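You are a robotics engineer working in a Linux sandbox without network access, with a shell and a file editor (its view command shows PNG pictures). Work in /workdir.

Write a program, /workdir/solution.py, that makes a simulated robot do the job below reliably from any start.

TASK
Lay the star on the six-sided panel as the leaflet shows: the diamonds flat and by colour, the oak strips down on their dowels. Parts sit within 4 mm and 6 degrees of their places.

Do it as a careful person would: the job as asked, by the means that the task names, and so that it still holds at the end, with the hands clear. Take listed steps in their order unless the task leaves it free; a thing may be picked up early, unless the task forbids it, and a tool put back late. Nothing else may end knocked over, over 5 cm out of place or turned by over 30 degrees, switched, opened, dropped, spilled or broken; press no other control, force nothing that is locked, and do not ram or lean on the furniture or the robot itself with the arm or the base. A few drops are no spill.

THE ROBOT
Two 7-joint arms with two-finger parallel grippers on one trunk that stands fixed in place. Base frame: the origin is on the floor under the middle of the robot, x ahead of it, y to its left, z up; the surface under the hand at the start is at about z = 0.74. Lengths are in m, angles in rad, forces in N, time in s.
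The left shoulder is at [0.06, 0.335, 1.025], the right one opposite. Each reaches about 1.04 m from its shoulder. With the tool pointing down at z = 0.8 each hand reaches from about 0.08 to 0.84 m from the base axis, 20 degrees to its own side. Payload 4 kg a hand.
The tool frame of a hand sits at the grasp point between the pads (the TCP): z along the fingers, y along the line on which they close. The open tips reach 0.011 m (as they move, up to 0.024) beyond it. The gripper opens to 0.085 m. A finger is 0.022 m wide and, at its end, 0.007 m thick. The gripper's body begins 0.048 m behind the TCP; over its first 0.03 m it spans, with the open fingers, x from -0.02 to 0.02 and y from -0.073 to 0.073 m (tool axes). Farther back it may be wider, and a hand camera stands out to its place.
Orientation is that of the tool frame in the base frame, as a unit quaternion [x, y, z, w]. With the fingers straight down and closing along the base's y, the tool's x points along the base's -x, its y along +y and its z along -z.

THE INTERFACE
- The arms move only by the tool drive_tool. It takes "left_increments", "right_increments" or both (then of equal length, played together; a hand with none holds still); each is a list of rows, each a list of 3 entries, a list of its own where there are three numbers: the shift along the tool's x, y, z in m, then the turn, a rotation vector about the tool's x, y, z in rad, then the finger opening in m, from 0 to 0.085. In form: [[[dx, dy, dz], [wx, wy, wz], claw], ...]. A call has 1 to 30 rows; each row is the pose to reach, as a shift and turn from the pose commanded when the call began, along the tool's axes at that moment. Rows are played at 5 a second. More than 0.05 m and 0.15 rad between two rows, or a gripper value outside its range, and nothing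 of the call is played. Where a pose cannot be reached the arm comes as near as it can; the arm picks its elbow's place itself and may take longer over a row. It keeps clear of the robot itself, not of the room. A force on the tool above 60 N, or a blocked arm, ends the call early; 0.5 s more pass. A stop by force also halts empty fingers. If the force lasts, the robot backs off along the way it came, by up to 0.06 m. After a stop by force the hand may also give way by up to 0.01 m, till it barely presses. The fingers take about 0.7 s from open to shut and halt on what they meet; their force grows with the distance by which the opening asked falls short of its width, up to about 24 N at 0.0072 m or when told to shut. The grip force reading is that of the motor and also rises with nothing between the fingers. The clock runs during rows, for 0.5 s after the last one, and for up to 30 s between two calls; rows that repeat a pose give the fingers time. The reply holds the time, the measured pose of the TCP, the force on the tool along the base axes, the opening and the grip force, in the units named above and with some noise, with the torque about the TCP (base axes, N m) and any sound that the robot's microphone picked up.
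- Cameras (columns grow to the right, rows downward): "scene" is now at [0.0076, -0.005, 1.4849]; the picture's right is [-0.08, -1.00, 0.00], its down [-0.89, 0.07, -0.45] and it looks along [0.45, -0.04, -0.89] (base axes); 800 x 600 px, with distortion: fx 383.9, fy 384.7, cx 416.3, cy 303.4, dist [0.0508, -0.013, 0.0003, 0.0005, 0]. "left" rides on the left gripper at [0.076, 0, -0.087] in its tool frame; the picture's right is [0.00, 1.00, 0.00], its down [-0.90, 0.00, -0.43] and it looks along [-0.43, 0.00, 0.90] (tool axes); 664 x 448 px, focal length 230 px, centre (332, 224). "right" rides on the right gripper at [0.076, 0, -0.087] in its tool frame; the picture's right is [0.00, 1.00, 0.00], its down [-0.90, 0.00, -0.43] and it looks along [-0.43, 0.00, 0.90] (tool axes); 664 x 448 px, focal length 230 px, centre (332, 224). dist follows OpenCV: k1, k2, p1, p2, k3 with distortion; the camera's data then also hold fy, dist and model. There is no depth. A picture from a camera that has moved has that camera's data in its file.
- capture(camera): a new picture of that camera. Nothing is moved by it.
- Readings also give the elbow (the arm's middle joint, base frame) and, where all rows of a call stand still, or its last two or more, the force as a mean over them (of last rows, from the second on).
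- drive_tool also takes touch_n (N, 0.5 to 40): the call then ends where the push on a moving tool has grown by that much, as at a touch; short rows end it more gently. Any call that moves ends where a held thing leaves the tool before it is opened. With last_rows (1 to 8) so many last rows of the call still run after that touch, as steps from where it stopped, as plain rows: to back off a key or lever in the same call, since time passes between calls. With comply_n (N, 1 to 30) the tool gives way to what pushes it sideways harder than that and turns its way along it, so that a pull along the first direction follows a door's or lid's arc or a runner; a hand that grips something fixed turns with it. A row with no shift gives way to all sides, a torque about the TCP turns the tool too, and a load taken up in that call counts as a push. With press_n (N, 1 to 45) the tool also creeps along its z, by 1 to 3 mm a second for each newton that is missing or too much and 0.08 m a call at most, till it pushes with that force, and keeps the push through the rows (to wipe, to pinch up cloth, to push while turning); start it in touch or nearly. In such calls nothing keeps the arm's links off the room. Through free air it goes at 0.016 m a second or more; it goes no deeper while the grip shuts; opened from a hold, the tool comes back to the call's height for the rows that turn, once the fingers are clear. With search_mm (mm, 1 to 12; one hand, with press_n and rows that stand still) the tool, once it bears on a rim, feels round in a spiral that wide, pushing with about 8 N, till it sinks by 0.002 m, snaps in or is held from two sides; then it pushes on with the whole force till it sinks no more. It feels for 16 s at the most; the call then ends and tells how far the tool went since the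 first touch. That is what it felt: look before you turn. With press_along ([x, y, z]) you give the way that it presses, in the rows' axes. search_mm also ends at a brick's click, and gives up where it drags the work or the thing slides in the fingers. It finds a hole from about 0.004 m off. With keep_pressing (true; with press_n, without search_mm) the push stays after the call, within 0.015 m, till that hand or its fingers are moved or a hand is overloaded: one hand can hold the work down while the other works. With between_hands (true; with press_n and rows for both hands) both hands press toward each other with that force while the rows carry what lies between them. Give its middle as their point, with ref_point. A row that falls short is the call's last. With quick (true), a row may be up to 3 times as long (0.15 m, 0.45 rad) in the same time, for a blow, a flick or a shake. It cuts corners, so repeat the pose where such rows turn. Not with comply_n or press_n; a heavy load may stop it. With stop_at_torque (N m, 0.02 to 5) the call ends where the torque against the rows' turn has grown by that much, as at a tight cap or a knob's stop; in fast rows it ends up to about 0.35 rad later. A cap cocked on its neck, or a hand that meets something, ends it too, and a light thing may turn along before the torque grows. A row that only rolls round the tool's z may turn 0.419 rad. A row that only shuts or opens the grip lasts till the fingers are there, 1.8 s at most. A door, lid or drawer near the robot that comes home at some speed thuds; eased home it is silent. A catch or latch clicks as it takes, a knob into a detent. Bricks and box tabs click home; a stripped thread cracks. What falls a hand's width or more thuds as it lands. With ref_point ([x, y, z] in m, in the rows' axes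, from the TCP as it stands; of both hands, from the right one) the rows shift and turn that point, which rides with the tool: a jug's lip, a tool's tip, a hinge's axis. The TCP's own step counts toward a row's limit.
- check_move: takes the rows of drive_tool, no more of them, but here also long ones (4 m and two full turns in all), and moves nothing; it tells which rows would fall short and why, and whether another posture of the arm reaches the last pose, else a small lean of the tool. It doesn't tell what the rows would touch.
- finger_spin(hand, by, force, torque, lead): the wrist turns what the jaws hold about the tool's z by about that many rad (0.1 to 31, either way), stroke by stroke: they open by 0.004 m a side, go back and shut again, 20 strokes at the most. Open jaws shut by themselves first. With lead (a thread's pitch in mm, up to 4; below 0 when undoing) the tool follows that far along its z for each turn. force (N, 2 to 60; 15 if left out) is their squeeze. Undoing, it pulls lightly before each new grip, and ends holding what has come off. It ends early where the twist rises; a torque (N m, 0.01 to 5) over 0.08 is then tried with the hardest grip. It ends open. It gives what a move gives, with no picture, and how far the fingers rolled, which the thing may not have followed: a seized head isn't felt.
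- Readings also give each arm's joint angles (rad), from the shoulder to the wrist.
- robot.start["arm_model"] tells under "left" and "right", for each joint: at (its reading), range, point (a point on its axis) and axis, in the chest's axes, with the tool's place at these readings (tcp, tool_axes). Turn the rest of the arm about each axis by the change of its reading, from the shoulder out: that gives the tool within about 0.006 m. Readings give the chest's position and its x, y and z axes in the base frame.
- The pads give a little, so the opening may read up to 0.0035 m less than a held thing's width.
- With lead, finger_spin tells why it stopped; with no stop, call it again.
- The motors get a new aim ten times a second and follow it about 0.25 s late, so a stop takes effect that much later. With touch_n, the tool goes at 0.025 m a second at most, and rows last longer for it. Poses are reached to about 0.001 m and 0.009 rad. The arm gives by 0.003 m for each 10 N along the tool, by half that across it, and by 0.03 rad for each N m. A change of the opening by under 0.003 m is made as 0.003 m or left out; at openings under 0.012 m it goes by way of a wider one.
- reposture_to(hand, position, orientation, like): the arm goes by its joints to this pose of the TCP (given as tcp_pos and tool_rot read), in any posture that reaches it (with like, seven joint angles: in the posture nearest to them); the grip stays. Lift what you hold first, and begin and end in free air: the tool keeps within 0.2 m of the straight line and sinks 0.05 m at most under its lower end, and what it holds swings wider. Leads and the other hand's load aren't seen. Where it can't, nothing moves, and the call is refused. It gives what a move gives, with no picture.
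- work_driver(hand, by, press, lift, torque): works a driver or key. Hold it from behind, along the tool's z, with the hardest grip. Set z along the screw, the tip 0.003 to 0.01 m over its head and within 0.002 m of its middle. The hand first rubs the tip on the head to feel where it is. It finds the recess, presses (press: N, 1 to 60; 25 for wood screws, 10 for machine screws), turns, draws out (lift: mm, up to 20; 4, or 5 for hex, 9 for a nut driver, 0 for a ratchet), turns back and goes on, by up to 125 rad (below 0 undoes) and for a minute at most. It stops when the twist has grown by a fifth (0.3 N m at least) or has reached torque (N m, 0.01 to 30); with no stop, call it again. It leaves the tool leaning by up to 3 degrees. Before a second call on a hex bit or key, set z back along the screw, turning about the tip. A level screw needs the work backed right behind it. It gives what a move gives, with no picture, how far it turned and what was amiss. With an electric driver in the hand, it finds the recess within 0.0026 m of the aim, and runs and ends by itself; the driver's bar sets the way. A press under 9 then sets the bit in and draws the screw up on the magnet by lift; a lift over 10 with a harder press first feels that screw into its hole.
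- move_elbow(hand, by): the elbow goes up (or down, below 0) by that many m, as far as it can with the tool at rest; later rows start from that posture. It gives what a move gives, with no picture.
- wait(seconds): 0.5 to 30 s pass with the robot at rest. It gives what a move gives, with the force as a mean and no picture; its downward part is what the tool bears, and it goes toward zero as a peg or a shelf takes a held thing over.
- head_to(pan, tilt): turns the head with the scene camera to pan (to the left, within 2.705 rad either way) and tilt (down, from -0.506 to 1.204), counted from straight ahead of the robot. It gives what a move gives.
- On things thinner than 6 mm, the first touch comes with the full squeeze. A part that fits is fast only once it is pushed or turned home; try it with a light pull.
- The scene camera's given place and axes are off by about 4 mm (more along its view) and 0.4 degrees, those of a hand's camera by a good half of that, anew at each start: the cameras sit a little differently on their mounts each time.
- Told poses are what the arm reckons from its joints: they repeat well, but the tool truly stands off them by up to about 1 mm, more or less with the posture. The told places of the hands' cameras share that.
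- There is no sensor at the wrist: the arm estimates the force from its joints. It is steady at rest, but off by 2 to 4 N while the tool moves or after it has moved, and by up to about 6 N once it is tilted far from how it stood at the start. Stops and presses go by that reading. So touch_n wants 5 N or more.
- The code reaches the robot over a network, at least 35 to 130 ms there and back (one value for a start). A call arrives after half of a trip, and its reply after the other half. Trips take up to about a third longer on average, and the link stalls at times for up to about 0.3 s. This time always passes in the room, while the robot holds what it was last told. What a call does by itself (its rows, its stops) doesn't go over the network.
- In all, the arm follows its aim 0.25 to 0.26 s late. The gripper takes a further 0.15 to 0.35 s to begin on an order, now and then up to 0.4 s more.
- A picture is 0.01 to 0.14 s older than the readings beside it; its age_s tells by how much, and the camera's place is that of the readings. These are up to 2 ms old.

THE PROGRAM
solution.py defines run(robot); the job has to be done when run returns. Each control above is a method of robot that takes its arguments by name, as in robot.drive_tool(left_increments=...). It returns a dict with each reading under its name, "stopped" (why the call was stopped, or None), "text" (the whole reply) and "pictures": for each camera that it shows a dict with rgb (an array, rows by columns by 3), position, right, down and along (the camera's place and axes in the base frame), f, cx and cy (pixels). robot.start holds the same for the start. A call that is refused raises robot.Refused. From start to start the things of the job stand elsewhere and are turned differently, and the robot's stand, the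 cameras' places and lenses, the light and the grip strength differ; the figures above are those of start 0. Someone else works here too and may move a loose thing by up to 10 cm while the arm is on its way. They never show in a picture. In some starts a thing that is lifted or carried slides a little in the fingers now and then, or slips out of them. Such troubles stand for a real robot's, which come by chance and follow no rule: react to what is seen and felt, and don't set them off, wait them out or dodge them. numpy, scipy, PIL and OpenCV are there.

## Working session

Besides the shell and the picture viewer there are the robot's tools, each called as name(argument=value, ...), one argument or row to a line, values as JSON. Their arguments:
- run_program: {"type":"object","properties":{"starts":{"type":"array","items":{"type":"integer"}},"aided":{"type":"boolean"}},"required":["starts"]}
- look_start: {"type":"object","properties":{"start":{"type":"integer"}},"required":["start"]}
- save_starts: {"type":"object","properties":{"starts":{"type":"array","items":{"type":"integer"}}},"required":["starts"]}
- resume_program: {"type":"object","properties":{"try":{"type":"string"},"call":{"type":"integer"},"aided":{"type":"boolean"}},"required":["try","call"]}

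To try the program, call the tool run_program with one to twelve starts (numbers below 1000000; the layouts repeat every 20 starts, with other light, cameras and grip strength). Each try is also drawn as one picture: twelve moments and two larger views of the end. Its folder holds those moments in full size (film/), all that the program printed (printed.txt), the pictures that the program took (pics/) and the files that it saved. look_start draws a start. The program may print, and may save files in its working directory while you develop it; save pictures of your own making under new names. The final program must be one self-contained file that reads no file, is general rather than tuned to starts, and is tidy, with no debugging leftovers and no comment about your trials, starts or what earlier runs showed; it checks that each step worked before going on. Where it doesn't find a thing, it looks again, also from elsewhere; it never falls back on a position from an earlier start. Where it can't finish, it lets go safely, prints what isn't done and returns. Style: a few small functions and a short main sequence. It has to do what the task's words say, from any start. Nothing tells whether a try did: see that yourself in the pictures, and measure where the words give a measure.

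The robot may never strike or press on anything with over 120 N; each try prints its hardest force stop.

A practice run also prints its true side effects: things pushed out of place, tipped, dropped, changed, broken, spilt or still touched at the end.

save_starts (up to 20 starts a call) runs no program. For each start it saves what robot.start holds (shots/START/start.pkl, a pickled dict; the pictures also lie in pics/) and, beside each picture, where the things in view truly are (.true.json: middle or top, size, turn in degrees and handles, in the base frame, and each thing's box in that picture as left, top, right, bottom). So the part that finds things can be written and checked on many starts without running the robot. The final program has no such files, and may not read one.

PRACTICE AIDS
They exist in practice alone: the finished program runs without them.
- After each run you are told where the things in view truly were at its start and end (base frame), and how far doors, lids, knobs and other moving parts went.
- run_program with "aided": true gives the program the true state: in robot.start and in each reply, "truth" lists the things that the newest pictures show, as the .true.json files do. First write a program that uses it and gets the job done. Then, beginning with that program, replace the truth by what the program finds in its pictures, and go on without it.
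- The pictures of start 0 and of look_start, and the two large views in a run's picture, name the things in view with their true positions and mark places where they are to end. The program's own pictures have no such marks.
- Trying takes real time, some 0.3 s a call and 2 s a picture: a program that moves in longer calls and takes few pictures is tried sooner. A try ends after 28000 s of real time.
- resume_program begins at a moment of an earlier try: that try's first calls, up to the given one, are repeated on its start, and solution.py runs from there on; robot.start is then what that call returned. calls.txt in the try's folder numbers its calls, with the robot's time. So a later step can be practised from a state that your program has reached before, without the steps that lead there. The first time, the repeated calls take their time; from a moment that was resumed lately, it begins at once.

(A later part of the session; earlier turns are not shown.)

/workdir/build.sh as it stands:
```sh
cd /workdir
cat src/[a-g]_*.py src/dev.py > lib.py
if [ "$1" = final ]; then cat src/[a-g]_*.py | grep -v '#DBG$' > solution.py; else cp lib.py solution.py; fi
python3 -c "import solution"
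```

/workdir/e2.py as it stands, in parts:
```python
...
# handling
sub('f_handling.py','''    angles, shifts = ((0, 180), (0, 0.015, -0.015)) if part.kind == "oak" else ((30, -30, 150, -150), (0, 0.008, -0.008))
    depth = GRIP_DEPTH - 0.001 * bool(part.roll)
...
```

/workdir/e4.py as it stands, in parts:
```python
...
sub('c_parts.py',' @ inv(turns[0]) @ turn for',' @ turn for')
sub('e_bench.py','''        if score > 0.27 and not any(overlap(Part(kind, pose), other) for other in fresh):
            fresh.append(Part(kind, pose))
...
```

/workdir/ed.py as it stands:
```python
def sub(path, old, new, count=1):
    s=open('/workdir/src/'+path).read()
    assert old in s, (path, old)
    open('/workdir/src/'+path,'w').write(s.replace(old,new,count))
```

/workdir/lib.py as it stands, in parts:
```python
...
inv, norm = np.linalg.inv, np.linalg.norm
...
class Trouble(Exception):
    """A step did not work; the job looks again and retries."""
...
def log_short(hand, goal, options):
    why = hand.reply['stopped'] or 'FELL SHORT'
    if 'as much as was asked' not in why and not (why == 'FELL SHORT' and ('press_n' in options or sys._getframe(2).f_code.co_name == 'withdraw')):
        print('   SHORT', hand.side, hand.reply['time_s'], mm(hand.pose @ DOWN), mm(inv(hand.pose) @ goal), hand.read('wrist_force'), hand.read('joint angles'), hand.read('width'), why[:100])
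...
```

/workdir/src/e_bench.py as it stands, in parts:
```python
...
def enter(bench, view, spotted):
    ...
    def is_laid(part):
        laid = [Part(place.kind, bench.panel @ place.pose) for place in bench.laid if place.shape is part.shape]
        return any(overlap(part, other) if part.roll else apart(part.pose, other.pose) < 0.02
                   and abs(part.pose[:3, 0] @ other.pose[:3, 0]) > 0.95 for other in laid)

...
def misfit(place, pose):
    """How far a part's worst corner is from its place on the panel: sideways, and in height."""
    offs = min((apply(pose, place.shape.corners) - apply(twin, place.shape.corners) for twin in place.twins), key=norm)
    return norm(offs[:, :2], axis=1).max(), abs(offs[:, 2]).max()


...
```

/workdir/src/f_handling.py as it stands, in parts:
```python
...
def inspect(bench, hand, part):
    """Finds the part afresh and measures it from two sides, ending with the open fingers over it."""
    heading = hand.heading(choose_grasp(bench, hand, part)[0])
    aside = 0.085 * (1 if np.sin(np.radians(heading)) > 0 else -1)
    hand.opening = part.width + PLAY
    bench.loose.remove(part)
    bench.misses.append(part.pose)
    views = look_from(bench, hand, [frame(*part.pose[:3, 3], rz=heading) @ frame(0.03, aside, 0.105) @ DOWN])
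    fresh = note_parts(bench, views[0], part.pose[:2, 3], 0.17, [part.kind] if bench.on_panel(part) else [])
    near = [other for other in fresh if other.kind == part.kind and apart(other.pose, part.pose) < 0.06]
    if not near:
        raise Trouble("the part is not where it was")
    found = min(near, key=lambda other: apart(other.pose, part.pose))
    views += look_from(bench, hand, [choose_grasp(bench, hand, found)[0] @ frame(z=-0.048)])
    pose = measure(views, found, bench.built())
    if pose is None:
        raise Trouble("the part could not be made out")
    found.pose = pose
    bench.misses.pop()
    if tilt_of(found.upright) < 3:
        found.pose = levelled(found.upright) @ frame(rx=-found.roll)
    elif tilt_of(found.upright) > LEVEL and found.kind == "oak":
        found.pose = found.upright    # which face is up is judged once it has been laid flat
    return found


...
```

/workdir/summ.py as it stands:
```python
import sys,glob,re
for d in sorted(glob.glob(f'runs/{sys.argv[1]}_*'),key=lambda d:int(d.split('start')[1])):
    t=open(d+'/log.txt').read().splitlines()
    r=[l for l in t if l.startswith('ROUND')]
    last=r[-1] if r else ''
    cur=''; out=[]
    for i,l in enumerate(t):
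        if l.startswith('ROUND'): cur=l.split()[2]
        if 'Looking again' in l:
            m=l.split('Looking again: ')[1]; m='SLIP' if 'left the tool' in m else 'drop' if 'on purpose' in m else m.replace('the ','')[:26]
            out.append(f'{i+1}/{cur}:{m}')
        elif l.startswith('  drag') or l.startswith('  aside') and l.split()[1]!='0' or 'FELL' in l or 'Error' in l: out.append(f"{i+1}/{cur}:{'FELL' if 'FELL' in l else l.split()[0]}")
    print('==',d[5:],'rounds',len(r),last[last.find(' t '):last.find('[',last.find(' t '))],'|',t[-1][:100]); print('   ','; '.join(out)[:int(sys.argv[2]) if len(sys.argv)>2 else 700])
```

```bash
cd /workdir; cat > e6.py <<'E'
from ed import sub
sub('e_bench.py','''for place in bench.laid if place.shape is part.shape]''','''for place in bench.laid if place.kind == part.kind]''')
sub('f_handling.py','''        raise Trouble("the part could not be made out")
''','''        raise Trouble("the part could not be made out")
    if any(max(misfit(place, inv(bench.panel) @ pose)) < 0.005 for place in bench.laid):
        raise Trouble("it is a laid part that looks different in the glare")
''')
E
python3 e6.py; sh build.sh; sed -n '/^def enter/,/^def survey/p' src/e_bench.py; sed -n '/^def inspect/,/^def check_hold/p' src/f_handling.py; cat exp1.py
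```

```text
def enter(bench, view, spotted):
    """Enters spotted parts among the loose ones, leaving out echoes and laid parts, and returns them."""
    eye = view.pose[:3, 3]

    def overlap(a, b):
        in_line = b.shape.hides(b.pose, eye, 2 * a.pose[None, :3, 3] - eye, 0.003)[0]
        return a.kind == b.kind and (apart(a.pose, b.pose) < 0.03 or in_line)

    def is_laid(part):
        laid = [Part(place.kind, bench.panel @ place.pose) for place in bench.laid if place.kind == part.kind]
        return any(overlap(part, other) if part.roll else apart(part.pose, other.pose) < 0.02
                   and abs(part.pose[:3, 0] @ other.pose[:3, 0]) > 0.95 for other in laid)

    fresh = []
    for score, kind, pose in sorted(spotted, key=lambda item: -item[0]):
        same = next((other for other in fresh if overlap(Part(kind, pose), other)), None)
        if same and score > 0.22:
            same.echoes += (pose,)
        elif score > 0.27:
            fresh.append(Part(kind, pose))
            print('   spot', kind, round(float(score), 2), mm(fresh[-1].upright)[[0, 1, 2, 5]], 'EDGE' * bool(fresh[-1].roll)) if not is_laid(fresh[-1]) and not any(overlap(fresh[-1], o) for o in bench.loose) else 0  #DBG
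    fresh = [part for part in fresh if not is_laid(part)]
    bench.loose = fresh + [old for old in bench.loose if not any(overlap(old, part) for part in fresh)]
    return fresh


def note_parts(bench, view, centre, half, sought=()):
    """Notes the parts that this view shows on the board or on edge and, of the kinds sought or missing, on the panel."""
    covered = [(PANEL, bench.panel @ frame(z=0.012), 0)]
    standing = spot(view, sorted(KIT.keys() - {"oak"}), [*centre, bench.home[2, 3] + 0.029], half, on_edge=True)
    spotted = [(score - 0.18, kind, pose) for score, kind, pose in standing]
    spotted += spot(view, KIT, [*centre, bench.home[2, 3] + 0.002], half, covered)
    enter(bench, view, spotted)
    kinds = sorted({*sought, *bench.missing()})
    raised = [item for rise in (0.014, 0.023, 0.032) for item in spot(view, kinds, bench.panel[:3, 3] + [0, 0, rise], 0.17)]
    return enter(bench, view, spotted + [item for item in raised if apart(item[2], bench.panel) < 0.14])


def survey(bench, hand, x=0.0, y=0.25):
def inspect(bench, hand, part):
    """Finds the part afresh and measures it from two sides, ending with the open fingers over it."""
    heading = hand.heading(choose_grasp(bench, hand, part)[0])
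    aside = 0.085 * (1 if np.sin(np.radians(heading)) > 0 else -1)
    hand.opening = part.width + PLAY
    bench.loose.remove(part)
    bench.misses.append(part.pose)
    views = look_from(bench, hand, [frame(*part.pose[:3, 3], rz=heading) @ frame(0.03, aside, 0.105) @ DOWN])
    fresh = note_parts(bench, views[0], part.pose[:2, 3], 0.17, [part.kind] if bench.on_panel(part) else [])
    near = [other for other in fresh if other.kind == part.kind and apart(other.pose, part.pose) < 0.06]
    if not near:
        raise Trouble("the part is not where it was")
    found = min(near, key=lambda other: apart(other.pose, part.pose))
    views += look_from(bench, hand, [choose_grasp(bench, hand, found)[0] @ frame(z=-0.048)])
    pose = measure(views, found, bench.built())
    if pose is None:
        raise Trouble("the part could not be made out")
    if any(max(misfit(place, inv(bench.panel) @ pose)) < 0.005 for place in bench.laid):
        raise Trouble("it is a laid part that looks different in the glare")
    found.pose = pose
    bench.misses.pop()
    if tilt_of(found.upright) < 3:
        found.pose = levelled(found.upright) @ frame(rx=-found.roll)
    elif tilt_of(found.upright) > LEVEL and found.kind == "oak":
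        found.pose = found.upright    # which face is up is judged once it has been laid flat
    return found


def pick(bench, hand, part, grasp):
    hand.opening = part.width + PLAY
    travel(bench, hand, grasp @ frame(z=-0.035))
    hand.move(grasp, step=0.004, touch_n=8)
    if (inv(hand.pose) @ part.pose)[2, 3] - part.height / 2 > tip_reach(part.width) - 0.0045:
        raise Trouble("the fingers met something")
    hand.grip(0.0)
    excess = hand.read("width") - part.width
    print('  gripped', hand.read('width'), mm(inv(grasp) @ hand.pose))  #DBG
    if not -0.004 < excess < 0.007:
        hand.grip(part.width + PLAY)
        raise Trouble("the fingers missed the part")
    bench.loose.remove(part)
    seat = inv(hand.pose) @ part.pose
    face = max(part.shape.normals @ seat[:3, :3].T, key=lambda normal: normal[1])
    seat[:3, :3], seat[1, 3] = Rotation.align_vectors([0, 1, 0], face)[0].as_matrix() @ seat[:3, :3], 0
    hand.held = Part(part.kind, seat)
    if excess > 0.001:
        raise Trouble("the part is held askew")


def check_hold(hand, views):

def restore(robot, run, k):
    st = pickle.load(open(f'/workdir/runs/{run}/bench.pkl', 'rb'))[k]
    bench = Bench(robot)
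    bench.home, bench.panel = st['home'], st['panel']
    bench.laid = [LEAFLET[i] for i in st['laid']]
    bench.pressed = [LEAFLET[i] for i in st['tried']]
    bench.loose = [Part(*p) for p in st['loose']]
    for h, (m, g) in zip(bench.hands, st['cams']):
        h.mount, h.grey, h.ready = m, g, True
        h.opening = float(np.clip(h.read('width'), 0, 0.085))
    bench.hand = bench.hands[st['side'] == 'right']
    return bench
```

```bash
cd /workdir; sed -i "s/sys._getframe(2).f_code.co_name == 'withdraw'/'withdraw' in (sys._getframe(2).f_code.co_name, sys._getframe(3).f_code.co_name)/" src/dev.py; sh build.sh; cat lib.py exp4.py > solution.py; python3 -c "import solution"
```

```text
(no output)
```

run_program(
  starts=[31,33,39,41,52,54,57,60,63,65],
)

```text
start 31: the program ran to its end; ended at 2997 s after 1177 calls; force stops 0; side effects: none; picture: runs/024_start31/film.png
truly, at the start (base frame, m): oak edge strip middle [0.617, -0.343, 0.757], turned -90.0 degrees; oak edge strip middle [0.667, 0.036, 0.748], turned 88.0 degrees; oak edge strip middle [0.663, -0.482, 0.755], turned -179.0 degrees; oak edge strip middle [0.617, 0.227, 0.757], turned -90.0 degrees; oak edge strip middle [0.572, -0.413, 0.757], turned -90.0 degrees; oak edge strip middle [0.572, 0.157, 0.757], turned -90.0 degrees; teal diamond middle [0.523, -0.303, 0.757], turned -160.0 degrees; orange diamond middle [0.385, 0.162, 0.757], turned 1.0 degrees; blue diamond middle [0.506, 0.29, 0.757], turned 111.0 degrees; teal diamond middle [0.379, -0.555, 0.757], turned -86.0 degrees; orange diamond middle [0.313, 0.017, 0.755], turned -92.0 degrees; blue diamond middle [0.49, -0.418, 0.757], turned 3.0 degrees; cream diamond middle [0.348, -0.306, 0.757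], turned -68.0 degrees; cream diamond middle [0.342, -0.419, 0.757], turned -112.0 degrees; cream diamond middle [0.365, 0.274, 0.757], turned -134.0 degrees; cream diamond middle [0.49, 0.067, 0.757], turned 5.0 degrees
truly, at the end (base frame, m): oak edge strip middle [0.395, -0.368, 0.757], turned -90.0 degrees; oak edge strip middle [0.53, -0.209, 0.769], turned -155.0 degrees; oak edge strip middle [0.664, -0.482, 0.755], turned -180.0 degrees; oak edge strip middle [0.545, -0.051, 0.769], turned -36.0 degrees; oak edge strip middle [0.572, -0.413, 0.757], turned -90.0 degrees; oak edge strip middle [0.582, -0.134, 0.769], turned -95.0 degrees; teal diamond middle [0.451, -0.121, 0.769], turned 174.0 degrees; orange diamond middle [0.516, -0.092, 0.769], turned 55.0 degrees; blue diamond middle [0.509, -0.164, 0.769], turned 115.0 degrees; teal diamond middle [0.533, -0.13, 0.769], turned 175.0 degrees; orange diamond middle [0.468, -0.161, 0.769], turned -126.0 degrees; blue diamond middle [0.474, -0.086, 0.769], turned -66.0 degrees; cream diamond middle [0.485, -0.198, 0.769], turned 175.0 degrees; cream diamond middle [0.551, -0.167, 0.769], turned -125.0 degrees; cream diamond middle [0.557, -0.095, 0.769], turned -65.0 degrees; cream diamond middle [0.432, -0.084, 0.769], turned 54.0 degrees
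Not laid: {'oak': 3}

start 33: the program ran to its end; ended at 1814 s after 875 calls; force stops 0; side effects: none; picture: runs/024_start33/film.png
truly, at the start (base frame, m): oak edge strip middle [0.62, -0.269, 0.757], turned -103.0 degrees; oak edge strip middle [0.617, 0.087, 0.757], turned -90.0 degrees; oak edge strip middle [0.617, -0.483, 0.757], turned -90.0 degrees; oak edge strip middle [0.66, 0.307, 0.748], turned 139.0 degrees; oak edge strip middle [0.576, -0.397, 0.757], turned -99.0 degrees; oak edge strip middle [0.572, 0.157, 0.757], turned -90.0 degrees; teal diamond middle [0.49, -0.323, 0.757], turned -6.0 degrees; orange diamond middle [0.358, 0.164, 0.757], turned -134.0 degrees; blue diamond middle [0.532, 0.26, 0.757], turned -7.0 degrees; teal diamond middle [0.357, -0.514, 0.757], turned 146.0 degrees; orange diamond middle [0.346, 0.046, 0.757], turned 0.0 degrees; blue diamond middle [0.493, -0.433, 0.757], turned 32.0 degrees; cream diamond middle [0.332, -0.301, 0.757], turned 139.0 degrees; cream diamond middle [0.385, -0.418, 0.757], turned 4.0 degrees; cream diamond middle [0.343, 0.268, 0.757], turned -150.0 degrees; cream diamond middle [0.49, 0.067, 0.757], turned 5.0 degrees
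truly, at the end (base frame, m): oak edge strip middle [0.535, -0.208, 0.769], turned -150.0 degrees; oak edge strip middle [0.397, -0.13, 0.769], turned 90.0 degrees; oak edge strip middle [0.443, -0.209, 0.769], turned 150.0 degrees; oak edge strip middle [0.442, -0.05, 0.769], turned 30.0 degrees; oak edge strip middle [0.58, -0.128, 0.769], turned -90.0 degrees; oak edge strip middle [0.534, -0.05, 0.769], turned -30.0 degrees; teal diamond middle [0.447, -0.129, 0.769], turned 0.0 degrees; orange diamond middle [0.509, -0.093, 0.769], turned -120.0 degrees; blue diamond middle [0.468, -0.094, 0.769], turned -60.0 degrees; teal diamond middle [0.53, -0.128, 0.769], turned -180.0 degrees; orange diamond middle [0.468, -0.166, 0.769], turned 60.0 degrees; blue diamond middle [0.509, -0.164, 0.769], turned 120.0 degrees; cream diamond middle [0.551, -0.164, 0.769], turned 61.0 degrees; cream diamond middle [0.488, -0.058, 0.769], turned 0.0 degrees; cream diamond middle [0.551, -0.093, 0.769], turned -59.0 degrees; cream diamond middle [0.426, -0.165, 0.769], turned -59.0 degrees
The star is laid.

start 39: the program ran to its end; ended at 3084 s after 1288 calls; force stops 0; side effects: none; picture: runs/024_start39/film.png
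truly, at the start (base frame, m): oak edge strip middle [0.659, -0.121, 0.755], turned -61.0 degrees; oak edge strip middle [0.649, 0.207, 0.757], turned 86.0 degrees; oak edge strip middle [0.617, -0.333, 0.757], turned -90.0 degrees; oak edge strip middle [0.644, 0.415, 0.757], turned -40.0 degrees; oak edge strip middle [0.572, -0.263, 0.757], turned -90.0 degrees; oak edge strip middle [0.572, 0.307, 0.757], turned -90.0 degrees; teal diamond middle [0.508, -0.165, 0.757], turned 65.0 degrees; orange diamond middle [0.385, 0.312, 0.757], turned 1.0 degrees; blue diamond middle [0.487, 0.435, 0.757], turned -126.0 degrees; teal diamond middle [0.37, -0.389, 0.757], turned 152.0 degrees; orange diamond middle [0.351, 0.201, 0.757], turned 102.0 degrees; blue diamond middle [0.49, -0.268, 0.757], turned 3.0 degrees; cream diamond middle [0.375, -0.131, 0.757], turned -1.0 degrees; cream diamond middle [0.366, -0.26, 0.757], turned 7.0 degrees; cream diamond middle [0.37, 0.448, 0.757], turned -15.0 degrees; cream diamond middle [0.44, 0.2, 0.757], turned 118.0 degrees
truly, at the end (base frame, m): oak edge strip middle [0.442, -0.057, 0.769], turned 150.0 degrees; oak edge strip middle [0.441, 0.101, 0.769], turned 30.0 degrees; oak edge strip middle [0.545, -0.083, 0.757], turned -146.0 degrees; oak edge strip middle [0.533, -0.056, 0.769], turned -150.0 degrees; oak edge strip middle [0.579, 0.023, 0.769], turned -90.0 degrees; oak edge strip middle [0.533, 0.101, 0.769], turned -30.0 degrees; teal diamond middle [0.447, 0.022, 0.769], turned 0.0 degrees; orange diamond middle [0.467, -0.014, 0.769], turned 60.0 degrees; blue diamond middle [0.467, 0.058, 0.769], turned -60.0 degrees; teal diamond middle [0.529, 0.023, 0.769], turned -179.0 degrees; orange diamond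 middle [0.508, 0.059, 0.769], turned 60.0 degrees; blue diamond middle [0.509, -0.013, 0.769], turned -58.0 degrees; cream diamond middle [0.55, -0.012, 0.769], turned 61.0 degrees; cream diamond middle [0.487, 0.094, 0.769], turned 0.0 degrees; cream diamond middle [0.426, -0.014, 0.769], turned 120.0 degrees; cream diamond middle [0.55, 0.059, 0.769], turned 121.0 degrees
Not laid: {'oak': 1}

start 41: the program ran to its end; ended at 1543 s after 779 calls; force stops 0; side effects: none; picture: runs/024_start41/film.png
truly, at the start (base frame, m): oak edge strip middle [0.758, -0.186, 0.756], turned -178.0 degrees; oak edge strip middle [0.737, 0.303, 0.757], turned 50.0 degrees; oak edge strip middle [0.717, -0.283, 0.757], turned -90.0 degrees; oak edge strip middle [0.76, 0.455, 0.755], turned -112.0 degrees; oak edge strip middle [0.672, -0.213, 0.757], turned -90.0 degrees; oak edge strip middle [0.672, 0.357, 0.757], turned -90.0 degrees; teal diamond middle [0.601, -0.141, 0.757], turned 8.0 degrees; orange diamond middle [0.459, 0.372, 0.757], turned 10.0 degrees; blue diamond middle [0.648, 0.472, 0.757], turned 42.0 degrees; teal diamond middle [0.473, -0.337, 0.757], turned -169.0 degrees; orange diamond middle [0.485, 0.267, 0.757], turned -4.0 degrees; blue diamond middle [0.59, -0.218, 0.757], turned 3.0 degrees; cream diamond middle [0.485, -0.123, 0.757], turned -3.0 degrees; cream diamond middle [0.444, -0.224, 0.757], turned 166.0 degrees; cream diamond middle [0.504, 0.459, 0.757], turned -10.0 degrees; cream diamond middle [0.62, 0.255, 0.757], turned -82.0 degrees
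truly, at the end (base frame, m): oak edge strip middle [0.508, 0.115, 0.769], turned 94.0 degrees; oak edge strip middle [0.64, 0.202, 0.769], turned -27.0 degrees; oak edge strip middle [0.558, 0.039, 0.769], turned 154.0 degrees; oak edge strip middle [0.549, 0.197, 0.769], turned 33.0 degrees; oak edge strip middle [0.65, 0.044, 0.769], turned -147.0 degrees; oak edge strip middle [0.69, 0.126, 0.769], turned -87.0 degrees; teal diamond middle [0.641, 0.123, 0.769], turned 4.0 degrees; orange diamond middle [0.617, 0.157, 0.769], turned 64.0 degrees; blue diamond middle [0.623, 0.086, 0.769], turned 123.0 degrees; teal diamond middle [0.558, 0.118, 0.769], turned 3.0 degrees; orange diamond middle [0.581, 0.083, 0.769], turned 64.0 degrees; blue diamond middle [0.577, 0.154, 0.769], turned -57.0 degrees; cream diamond middle [0.604, 0.048, 0.769], turned 3.0 degrees; cream diamond middle [0.664, 0.088, 0.769], turned -117.0 degrees; cream diamond middle [0.659, 0.16, 0.769], turned -57.0 degrees; cream diamond middle [0.536, 0.152, 0.769], turned -117.0 degrees
The star is laid.

start 52: the program ran to its end; ended at 2122 s after 1041 calls; force stops 0; side effects: none; picture: runs/024_start52/film.png
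truly, at the start (base frame, m): oak edge strip middle [0.709, -0.145, 0.754], turned -100.0 degrees; oak edge strip middle [0.679, 0.196, 0.757], turned -3.0 degrees; oak edge strip middle [0.667, -0.333, 0.757], turned -90.0 degrees; oak edge strip middle [0.692, 0.394, 0.757], turned -57.0 degrees; oak edge strip middle [0.622, -0.263, 0.757], turned -90.0 degrees; oak edge strip middle [0.622, 0.307, 0.757], turned -90.0 degrees; teal diamond middle [0.592, -0.138, 0.757], turned 167.0 degrees; orange diamond middle [0.393, 0.322, 0.757], turned -122.0 degrees; blue diamond middle [0.551, 0.462, 0.755], turned -131.0 degrees; teal diamond middle [0.445, -0.406, 0.757], turned 87.0 degrees; orange diamond middle [0.38, 0.216, 0.757], turned 47.0 degrees; blue diamond middle [0.518, -0.286, 0.757], turned 6.0 degrees; cream diamond middle [0.378, -0.176, 0.757], turned -37.0 degrees; cream diamond middle [0.405, -0.295, 0.757], turned 150.0 degrees; cream diamond middle [0.388, 0.462, 0.754], turned -11.0 degrees; cream diamond middle [0.521, 0.201, 0.757], turned 179.0 degrees
truly, at the end (base frame, m): oak edge strip middle [0.445, 0.021, 0.769], turned 90.0 degrees; oak edge strip middle [0.491, -0.058, 0.769], turned 150.0 degrees; oak edge strip middle [0.491, 0.101, 0.769], turned 30.0 degrees; oak edge strip middle [0.583, -0.058, 0.769], turned -150.0 degrees; oak edge strip middle [0.628, 0.021, 0.769], turned -90.0 degrees; oak edge strip middle [0.583, 0.1, 0.769], turned -30.0 degrees; teal diamond middle [0.497, 0.022, 0.769], turned -180.0 degrees; orange diamond middle [0.516, -0.015, 0.769], turned -120.0 degrees; blue diamond middle [0.518, 0.057, 0.769], turned -60.0 degrees; teal diamond middle [0.579, 0.021, 0.769], turned 0.0 degrees; orange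 diamond middle [0.559, 0.057, 0.769], turned -120.0 degrees; blue diamond middle [0.558, -0.015, 0.769], turned -60.0 degrees; cream diamond middle [0.536, -0.051, 0.769], turned 0.0 degrees; cream diamond middle [0.6, 0.057, 0.769], turned 120.0 degrees; cream diamond middle [0.475, 0.057, 0.769], turned -120.0 degrees; cream diamond middle [0.6, -0.015, 0.769], turned -120.0 degrees
The star is laid.

start 54: the program ran to its end; ended at 1878 s after 901 calls; force stops 0; side effects: none; picture: runs/024_start54/film.png
truly, at the start (base frame, m): oak edge strip middle [0.753, -0.12, 0.757], turned 132.0 degrees; oak edge strip middle [0.765, 0.261, 0.755], turned -1.0 degrees; oak edge strip middle [0.757, -0.332, 0.755], turned -98.0 degrees; oak edge strip middle [0.738, 0.432, 0.757], turned 170.0 degrees; oak edge strip middle [0.672, -0.263, 0.757], turned -90.0 degrees; oak edge strip middle [0.672, 0.307, 0.757], turned -90.0 degrees; teal diamond middle [0.59, -0.173, 0.757], turned -6.0 degrees; orange diamond middle [0.485, 0.312, 0.757], turned 1.0 degrees; blue diamond middle [0.586, 0.437, 0.757], turned -115.0 degrees; teal diamond middle [0.476, -0.415, 0.756], turned 72.0 degrees; orange diamond middle [0.485, 0.217, 0.757], turned -4.0 degrees; blue diamond middle [0.56, -0.27, 0.757], turned 70.0 degrees; cream diamond middle [0.485, -0.173, 0.757], turned -3.0 degrees; cream diamond middle [0.453, -0.268, 0.757], turned -161.0 degrees; cream diamond middle [0.461, 0.425, 0.757], turned 82.0 degrees; cream diamond middle [0.59, 0.217, 0.757], turned 5.0 degrees
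truly, at the end (base frame, m): oak edge strip middle [0.544, -0.066, 0.769], turned 148.0 degrees; oak edge strip middle [0.501, 0.015, 0.769], turned 88.0 degrees; oak edge strip middle [0.636, -0.07, 0.769], turned -152.0 degrees; oak edge strip middle [0.55, 0.092, 0.769], turned 28.0 degrees; oak edge strip middle [0.685, 0.008, 0.769], turned -92.0 degrees; oak edge strip middle [0.642, 0.089, 0.769], turned -32.0 degrees; teal diamond middle [0.552, 0.013, 0.769], turned -2.0 degrees; orange diamond middle [0.572, -0.025, 0.769], turned -123.0 degrees; blue diamond middle [0.614, -0.026, 0.769], turned -62.0 degrees; teal diamond middle [0.635, 0.009, 0.769], turned -2.0 degrees; orange diamond middle [0.616, 0.045, 0.769], turned 58.0 degrees; blue diamond middle [0.575, 0.048, 0.769], turned 118.0 degrees; cream diamond middle [0.655, -0.027, 0.769], turned -122.0 degrees; cream diamond middle [0.657, 0.045, 0.769], turned 118.0 degrees; cream diamond middle [0.531, -0.021, 0.769], turned 118.0 degrees; cream diamond middle [0.533, 0.049, 0.769], turned 58.0 degrees
The star is laid.

start 57: the program ran to its end; ended at 1479 s after 744 calls; force stops 0; side effects: none; picture: runs/024_start57/film.png
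truly, at the start (base frame, m): oak edge strip middle [0.668, -0.264, 0.757], turned 92.0 degrees; oak edge strip middle [0.722, 0.068, 0.748], turned 93.0 degrees; oak edge strip middle [0.667, -0.433, 0.757], turned -90.0 degrees; oak edge strip middle [0.676, 0.239, 0.757], turned -89.0 degrees; oak edge strip middle [0.622, -0.363, 0.757], turned -90.0 degrees; oak edge strip middle [0.622, 0.207, 0.757], turned -90.0 degrees; teal diamond middle [0.541, -0.257, 0.757], turned 65.0 degrees; orange diamond middle [0.435, 0.212, 0.757], turned 1.0 degrees; blue diamond middle [0.538, 0.293, 0.757], turned -11.0 degrees; teal diamond middle [0.435, -0.463, 0.757], turned 2.0 degrees; orange diamond middle [0.43, 0.14, 0.757], turned -9.0 degrees; blue diamond middle [0.54, -0.368, 0.757], turned 3.0 degrees; cream diamond middle [0.4, -0.259, 0.757], turned -37.0 degrees; cream diamond middle [0.435, -0.368, 0.757], turned 4.0 degrees; cream diamond middle [0.435, 0.307, 0.757], turned -2.0 degrees; cream diamond middle [0.54, 0.117, 0.757], turned 5.0 degrees
truly, at the end (base frame, m): oak edge strip middle [0.585, -0.158, 0.769], turned -150.0 degrees; oak edge strip middle [0.447, -0.079, 0.769], turned 90.0 degrees; oak edge strip middle [0.493, -0.158, 0.769], turned 150.0 degrees; oak edge strip middle [0.492, 0.0, 0.769], turned 30.0 degrees; oak edge strip middle [0.63, -0.078, 0.769], turned -90.0 degrees; oak edge strip middle [0.584, 0.001, 0.769], turned -30.0 degrees; teal diamond middle [0.498, -0.078, 0.769], turned 0.0 degrees; orange diamond middle [0.559, -0.044, 0.769], turned 60.0 degrees; blue diamond middle [0.561, -0.115, 0.769], turned -60.0 degrees; teal diamond middle [0.58, -0.079, 0.769], turned 0.0 degrees; orange diamond middle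 [0.518, -0.116, 0.769], turned 61.0 degrees; blue diamond middle [0.518, -0.042, 0.769], turned -60.0 degrees; cream diamond middle [0.601, -0.042, 0.769], turned -60.0 degrees; cream diamond middle [0.477, -0.043, 0.769], turned 60.0 degrees; cream diamond middle [0.602, -0.115, 0.769], turned 60.0 degrees; cream diamond middle [0.477, -0.116, 0.769], turned -60.0 degrees
The star is laid.

start 60: the program ran to its end; ended at 1683 s after 831 calls; force stops 0; side effects: none; picture: runs/024_start60/film.png
truly, at the start (base frame, m): oak edge strip middle [0.617, -0.293, 0.757], turned -90.0 degrees; oak edge strip middle [0.639, 0.114, 0.757], turned -134.0 degrees; oak edge strip middle [0.617, -0.433, 0.757], turned -90.0 degrees; oak edge strip middle [0.635, 0.324, 0.757], turned 90.0 degrees; oak edge strip middle [0.572, -0.363, 0.757], turned -90.0 degrees; oak edge strip middle [0.572, 0.207, 0.757], turned -90.0 degrees; teal diamond middle [0.49, -0.273, 0.757], turned -6.0 degrees; orange diamond middle [0.385, 0.212, 0.757], turned 1.0 degrees; blue diamond middle [0.536, 0.322, 0.757], turned -135.0 degrees; teal diamond middle [0.359, -0.511, 0.756], turned 173.0 degrees; orange diamond middle [0.332, 0.127, 0.757], turned -62.0 degrees; blue diamond middle [0.49, -0.368, 0.757], turned 3.0 degrees; cream diamond middle [0.37, -0.306, 0.757], turned 114.0 degrees; cream diamond middle [0.369, -0.417, 0.757], turned 69.0 degrees; cream diamond middle [0.382, 0.345, 0.757], turned 61.0 degrees; cream diamond middle [0.517, 0.092, 0.757], turned 85.0 degrees
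truly, at the end (base frame, m): oak edge strip middle [0.535, -0.157, 0.769], turned -149.0 degrees; oak edge strip middle [0.443, -0.158, 0.769], turned 151.0 degrees; oak edge strip middle [0.442, 0.001, 0.769], turned 30.0 degrees; oak edge strip middle [0.397, -0.079, 0.769], turned 91.0 degrees; oak edge strip middle [0.58, -0.077, 0.769], turned -90.0 degrees; oak edge strip middle [0.533, 0.002, 0.769], turned -29.0 degrees; teal diamond middle [0.447, -0.078, 0.769], turned 1.0 degrees; orange diamond middle [0.468, -0.114, 0.769], turned 61.0 degrees; blue diamond middle [0.468, -0.042, 0.769], turned -58.0 degrees; teal diamond middle [0.531, -0.076, 0.769], turned -179.0 degrees; orange diamond middle [0.51, -0.041, 0.769], turned -119.0 degrees; blue diamond middle [0.509, -0.114, 0.769], turned -60.0 degrees; cream diamond middle [0.552, -0.112, 0.769], turned 60.0 degrees; cream diamond middle [0.488, -0.006, 0.769], turned 1.0 degrees; cream diamond middle [0.551, -0.041, 0.769], turned 121.0 degrees; cream diamond middle [0.427, -0.114, 0.769], turned 121.0 degrees
The star is laid.

start 63: the program ran to its end; ended at 2642 s after 1226 calls; force stops 0; side effects: none; picture: runs/024_start63/film.png
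truly, at the start (base frame, m): oak edge strip middle [0.666, -0.046, 0.757], turned -93.0 degrees; oak edge strip middle [0.667, 0.287, 0.757], turned -90.0 degrees; oak edge strip middle [0.717, -0.274, 0.754], turned 41.0 degrees; oak edge strip middle [0.716, 0.475, 0.748], turned 100.0 degrees; oak edge strip middle [0.622, -0.213, 0.757], turned -90.0 degrees; oak edge strip middle [0.622, 0.357, 0.757], turned -90.0 degrees; teal diamond middle [0.543, -0.141, 0.757], turned 6.0 degrees; orange diamond middle [0.423, 0.388, 0.757], turned -65.0 degrees; blue diamond middle [0.553, 0.51, 0.755], turned 20.0 degrees; teal diamond middle [0.415, -0.335, 0.757], turned -89.0 degrees; orange diamond middle [0.435, 0.267, 0.757], turned -4.0 degrees; blue diamond middle [0.54, -0.218, 0.757], turned 3.0 degrees; cream diamond middle [0.366, -0.087, 0.756], turned 113.0 degrees; cream diamond middle [0.401, -0.202, 0.757], turned 34.0 degrees; cream diamond middle [0.361, 0.496, 0.754], turned 61.0 degrees; cream diamond middle [0.54, 0.267, 0.757], turned 5.0 degrees
truly, at the end (base frame, m): oak edge strip middle [0.492, 0.151, 0.769], turned 30.0 degrees; oak edge strip middle [0.584, 0.152, 0.769], turned -30.0 degrees; oak edge strip middle [0.553, -0.099, 0.757], turned 179.0 degrees; oak edge strip middle [0.584, -0.007, 0.769], turned -150.0 degrees; oak edge strip middle [0.549, -0.071, 0.757], turned 6.0 degrees; oak edge strip middle [0.629, 0.072, 0.769], turned -90.0 degrees; teal diamond middle [0.498, 0.073, 0.769], turned 0.0 degrees; orange diamond middle [0.56, 0.109, 0.769], turned -120.0 degrees; blue diamond middle [0.518, 0.109, 0.769], turned 120.0 degrees; teal diamond middle [0.58, 0.073, 0.769], turned 0.0 degrees; orange diamond middle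 [0.518, 0.035, 0.769], turned 60.0 degrees; blue diamond middle [0.559, 0.038, 0.769], turned -60.0 degrees; cream diamond middle [0.601, 0.036, 0.769], turned 60.0 degrees; cream diamond middle [0.601, 0.109, 0.769], turned 120.0 degrees; cream diamond middle [0.475, 0.036, 0.769], turned 120.0 degrees; cream diamond middle [0.538, 0.145, 0.769], turned 0.0 degrees
Not laid: {'oak': 2}

start 65: the program ran to its end; ended at 1393 s after 706 calls; force stops 0; side effects: none; picture: runs/024_start65/film.png
truly, at the start (base frame, m): oak edge strip middle [0.667, -0.134, 0.748], turned 89.0 degrees; oak edge strip middle [0.669, 0.291, 0.748], turned 97.0 degrees; oak edge strip middle [0.662, -0.286, 0.755], turned -162.0 degrees; oak edge strip middle [0.628, 0.451, 0.757], turned 178.0 degrees; oak edge strip middle [0.572, -0.213, 0.757], turned -90.0 degrees; oak edge strip middle [0.572, 0.357, 0.757], turned -90.0 degrees; teal diamond middle [0.49, -0.123, 0.757], turned -6.0 degrees; orange diamond middle [0.385, 0.362, 0.757], turned 1.0 degrees; blue diamond middle [0.49, 0.457, 0.757], turned -5.0 degrees; teal diamond middle [0.379, -0.348, 0.757], turned 33.0 degrees; orange diamond middle [0.385, 0.267, 0.757], turned -4.0 degrees; blue diamond middle [0.49, -0.218, 0.757], turned 3.0 degrees; cream diamond middle [0.338, -0.117, 0.757], turned 85.0 degrees; cream diamond middle [0.353, -0.251, 0.757], turned 156.0 degrees; cream diamond middle [0.385, 0.457, 0.757], turned -2.0 degrees; cream diamond middle [0.49, 0.267, 0.757], turned 5.0 degrees
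truly, at the end (base frame, m): oak edge strip middle [0.442, -0.006, 0.769], turned 150.0 degrees; oak edge strip middle [0.396, 0.073, 0.769], turned 90.0 degrees; oak edge strip middle [0.533, -0.007, 0.769], turned -150.0 degrees; oak edge strip middle [0.442, 0.152, 0.769], turned 29.0 degrees; oak edge strip middle [0.58, 0.072, 0.769], turned -90.0 degrees; oak edge strip middle [0.535, 0.152, 0.769], turned -31.0 degrees; teal diamond middle [0.447, 0.074, 0.769], turned 0.0 degrees; orange diamond middle [0.51, 0.108, 0.769], turned 60.0 degrees; blue diamond middle [0.509, 0.036, 0.769], turned -61.0 degrees; teal diamond middle [0.531, 0.073, 0.769], turned 0.0 degrees; orange diamond middle [0.468, 0.036, 0.769], turned 60.0 degrees; blue diamond middle [0.468, 0.11, 0.769], turned -60.0 degrees; cream diamond middle [0.425, 0.038, 0.769], turned 120.0 degrees; cream diamond middle [0.551, 0.108, 0.769], turned 120.0 degrees; cream diamond middle [0.489, 0.145, 0.769], turned 0.0 degrees; cream diamond middle [0.427, 0.109, 0.769], turned 60.0 degrees
The star is laid.
```

```bash
cd /workdir; python3 summ.py 024 2200; grep -c DROPPED runs/024*/log.txt; grep -h "measure" runs/024*/log.txt | grep -v oak | grep -E "roll -?90" | cut -c1-120
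```

```text
== 024_start31 rounds 74  t 2978.3 cpu 1122  | Not laid: {'oak': 3}
    145/3:drop; 159/3:part is not where it was; 179/3:drag; 197/3:part is not where it was; 237/3:fingers missed part; 257/3:it is a laid part that loo; 270/3:part is not where it was; 288/3:drop; 427/8:FELL; 428/8:hand did not arrive; 452/8:drag; 476/8:fingers missed part; 495/8:part is not where it was; 510/8:part is not where it was; 533/8:part could not be made out; 557/8:drag; 575/8:part is not where it was; 657/10:drop; 710/10:drag; 730/10:part is not where it was; 755/10:drop; 781/10:drag; 917/13:part is not where it was; 943/13:part could not be made out; 966/13:part is not where it was; 988/13:part is not where it was; 1008/13:part is not where it was; 1061/14:part is not where it was; 1089/14:it is a laid part that loo; 1119/12:drag; 1176/15:part is not where it was; 1198/15:part is not where it was; 1226/15:it is a laid part that loo; 1250/15:part is not where it was; 1274/15:part is not where it was; 1301/15:part is not where it was; 1332/15:part is not where it was; 1355/15:part is not where it was; 1383/15:part is not where it was; 1412/15:part is not where it was; 1440/15:part is not where it was; 1469/15:part is not where it was; 1497/15:part is not where it was; 1526/15:part is not where it was; 1563/15:drop; 1587/15:part is not where it was; 1617/15:drag; 1651/15:drag; 1675/15:part is not where it was; 1721/2:part would not go down; 1751/15:it is a laid part that loo; 1780/15:it is a laid part that loo; 1804/15:part is not where it was; 1827/15:part is not where it was; 1851/15:part is not where it was; 1873/15:part is not where it was
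== 024_start33 rounds 40  t 1749.5 cpu 354  | The star is laid.
    52/0:drop; 90/1:drop; 153/1:drag; 195/4:drop; 345/9:drop; 397/10:drag; 515/13:drop; 542/13:aside; 569/13:FELL; 571/13:fingers missed part; 601/13:drop; 655/14:part is not where it was; 684/14:aside; 686/14:drop; 714/14:aside; 716/14:drop; 744/14:aside; 773/14:drop; 796/14:part is not where it was; 825/14:drop; 857/14:part does not sit in finge; 860/14:drop; 881/14:part is not where it was; 938/14:drop; 969/14:drop
== 024_start39 rounds 76  t 3029.4 cpu 1060  | Not laid: {'oak': 1}
    73/1:drop; 113/2:drop; 149/2:drop; 183/3:part is not where it was; 201/3:drop; 213/3:part is not where it was; 231/3:drop; 272/4:aside; 284/4:part is not where it was; 296/4:part is not where it was; 315/4:drop; 328/4:part is not where it was; 415/7:part is not where it was; 438/7:drop; 459/7:drag; 482/7:drag; 505/7:drag; 522/8:part is not where it was; 619/9:drop; 727/11:drop; 755/11:drop; 838/12:fingers missed part; 859/12:part is not where it was; 946/13:drop; 974/1:drag; 996/13:part is not where it was; 1017/13:part is not where it was; 1215/17:part is not where it was; 1244/17:part is not where it was; 1269/17:part is not where it was; 1305/17:fingers met something; 1334/17:part is not where it was; 1363/17:part is not where it was; 1388/17:part is not where it was; 1418/17:part is not where it was; 1443/17:part is not where it was; 1472/17:part is not where it was; 1497/17:part is not where it was; 1527/17:part is not where it was; 1552/17:part is not where it was; 1581/17:part is not where it was; 1606/17:part is not where it was; 1636/17:part is not where it was; 1661/17:part is not where it was; 1690/17:part is not where it was; 1715/17:part is not where it was; 1745/17:part is not where it was; 1770/17:part is not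 where it was; 1799/17:part is not where it was; 1824/17:part is not where it was; 1860/17:fingers met something; 1885/17:part is not where it was; 1914/17:part is not where it was
== 024_start41 rounds 33  t 1484.2 cpu 253  | The star is laid.
    73/1:drop; 114/2:drop; 130/2:drag; 172/4:drop; 210/4:drop; 229/4:aside; 231/4:drop; 250/4:aside; 252/4:drop; 271/4:aside; 392/7:drop; 560/12:drop
== 024_start52 rounds 52  t 2069.0 cpu 503  | The star is laid.
    52/0:drop; 68/0:drop; 83/0:drag; 143/2:drop; 219/3:drop; 261/4:drop; 332/6:drop; 355/6:SLIP; 397/6:drop; 417/6:drag; 440/6:drop; 463/6:drop; 482/6:drag; 505/7:drop; 548/7:drop; 570/7:fingers met something; 591/7:drag; 640/8:drop; 663/8:aside; 741/10:fingers met something; 764/10:fingers met something; 819/11:drop; 902/12:SLIP; 989/13:drop; 1018/13:drop; 1082/14:drop; 1112/14:drop; 1139/14:drag; 1276/17:drop
== 024_start54 rounds 42  t 1822.6 cpu 379  | The star is laid.
    52/0:drop; 68/0:aside; 105/1:drop; 207/4:drop; 295/6:drop; 336/6:FELL; 338/6:fingers missed part; 359/6:aside; 407/7:drop; 451/7:drop; 522/8:drop; 538/8:part is not where it was; 606/8:drop; 627/8:drag; 807/14:drop; 838/10:drop
== 024_start57 rounds 31  t 1411.2 cpu 294  | The star is laid.
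    73/1:drop; 158/4:drop; 197/4:drop; 240/5:SLIP; 511/13:drop; 577/14:drop; 776/17:aside; 778/17:SLIP; 839/17:aside
== 024_start60 rounds 40  t 1621.6 cpu 353  | The star is laid.
    95/2:drop; 135/1:drag; 177/4:drop; 424/11:part could not be made out; 448/7:drag; 468/11:part is not where it was; 494/11:drop; 552/12:drop; 638/13:drop; 659/13:part is not where it was; 709/13:part is not where it was; 806/15:drop; 865/15:aside; 961/16:drop; 985/16:part is not where it was; 1053/17:aside
== 024_start63 rounds 72  t 2604.3 cpu 717  | Not laid: {'oak': 2}
    51/0:drop; 146/2:drop; 203/3:drop; 224/3:SLIP; 298/4:part could not be made out; 342/5:drop; 407/6:drop; 511/9:SLIP; 559/9:drop; 582/9:drag; 605/9:aside; 629/9:drop; 709/10:drop; 732/10:drag; 759/11:drop; 850/13:drop; 876/13:drag; 968/15:drop; 1002/15:drop; 1033/15:drop; 1062/15:fingers met something; 1091/15:fingers met something; 1123/15:drop; 1189/16:fingers met something; 1219/16:fingers met something; 1249/16:fingers met something; 1279/16:fingers met something; 1309/16:fingers met something; 1339/16:fingers met something; 1369/16:fingers met something; 1399/16:fingers met something; 1429/16:fingers met something; 1459/16:fingers met something; 1489/16:fingers met something; 1519/16:fingers met something; 1549/16:fingers met something; 1579/16:fingers met something; 1609/16:fingers met something; 1639/16:fingers met something; 1669/16:fingers met something; 1699/16:fingers met something; 1729/16:fingers met something; 1759/16:fingers met something; 1789/16:fingers met something; 1819/16:fingers met something; 1849/16:fingers met something; 1879/16:fingers met something; 1909/16:fingers met something
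== 024_start65 rounds 30  t 1325.9 cpu 224  | The star is laid.
    52/0:drop; 68/0:aside; 70/0:drop; 88/0:drop; 104/0:aside; 225/4:drop; 245/4:drop; 266/4:drop; 284/4:drag; 375/8:part is not where it was; 398/8:drop; 741/17:aside
runs/024_start31/log.txt:5
runs/024_start33/log.txt:13
runs/024_start39/log.txt:11
runs/024_start41/log.txt:8
runs/024_start52/log.txt:18
runs/024_start54/log.txt:10
runs/024_start57/log.txt:5
runs/024_start60/log.txt:7
runs/024_start63/log.txt:14
runs/024_start65/log.txt:7
  measure cream [ 472.09 -251.51  768.81  -39.09   12.6   -34.04] roll -90 fit 0.84
  measure cream [ 463.76 -263.26  768.89   -0.92    0.22  -35.93] roll -90 fit 0.88
  measure cream [ 458.03  -15.38  769.64    0.83   -0.55 -151.68] roll -90 fit 0.79
  measure cream [ 456.57   10.5   770.78    1.62   -0.09 -116.25] roll -90 fit 0.87
  measure cream [ 413.62  118.05  770.37    0.46   -1.88 -178.38] roll -90 fit 0.83
  measure cream [493.1  157.51 768.94   0.16   0.78 -29.64] roll -90 fit 0.81
  measure cream [ 597.32    3.18  780.75   -0.49   -0.65 -119.8 ] roll -90 fit 0.84
  measure cream [ 608.52   45.67  781.11    0.14   -0.3  -127.73] roll -90 fit 0.75
  measure cream [ 610.75   44.95  781.19    0.26    0.38 -127.9 ] roll -90 fit 0.73
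  measure cream [520.18 153.93 769.93  -0.24  -0.51  12.45] roll -90 fit 0.76
  measure orange [565.4  131.62 768.02  43.09  11.26  27.64] roll 90 fit 0.91
  measure cream [515.3  -44.39 770.4  -27.2    6.68 -26.1 ] roll -90 fit 0.79
  measure cream [509.89 -54.19 769.59   0.14   0.02 -17.57] roll -90 fit 0.77
```

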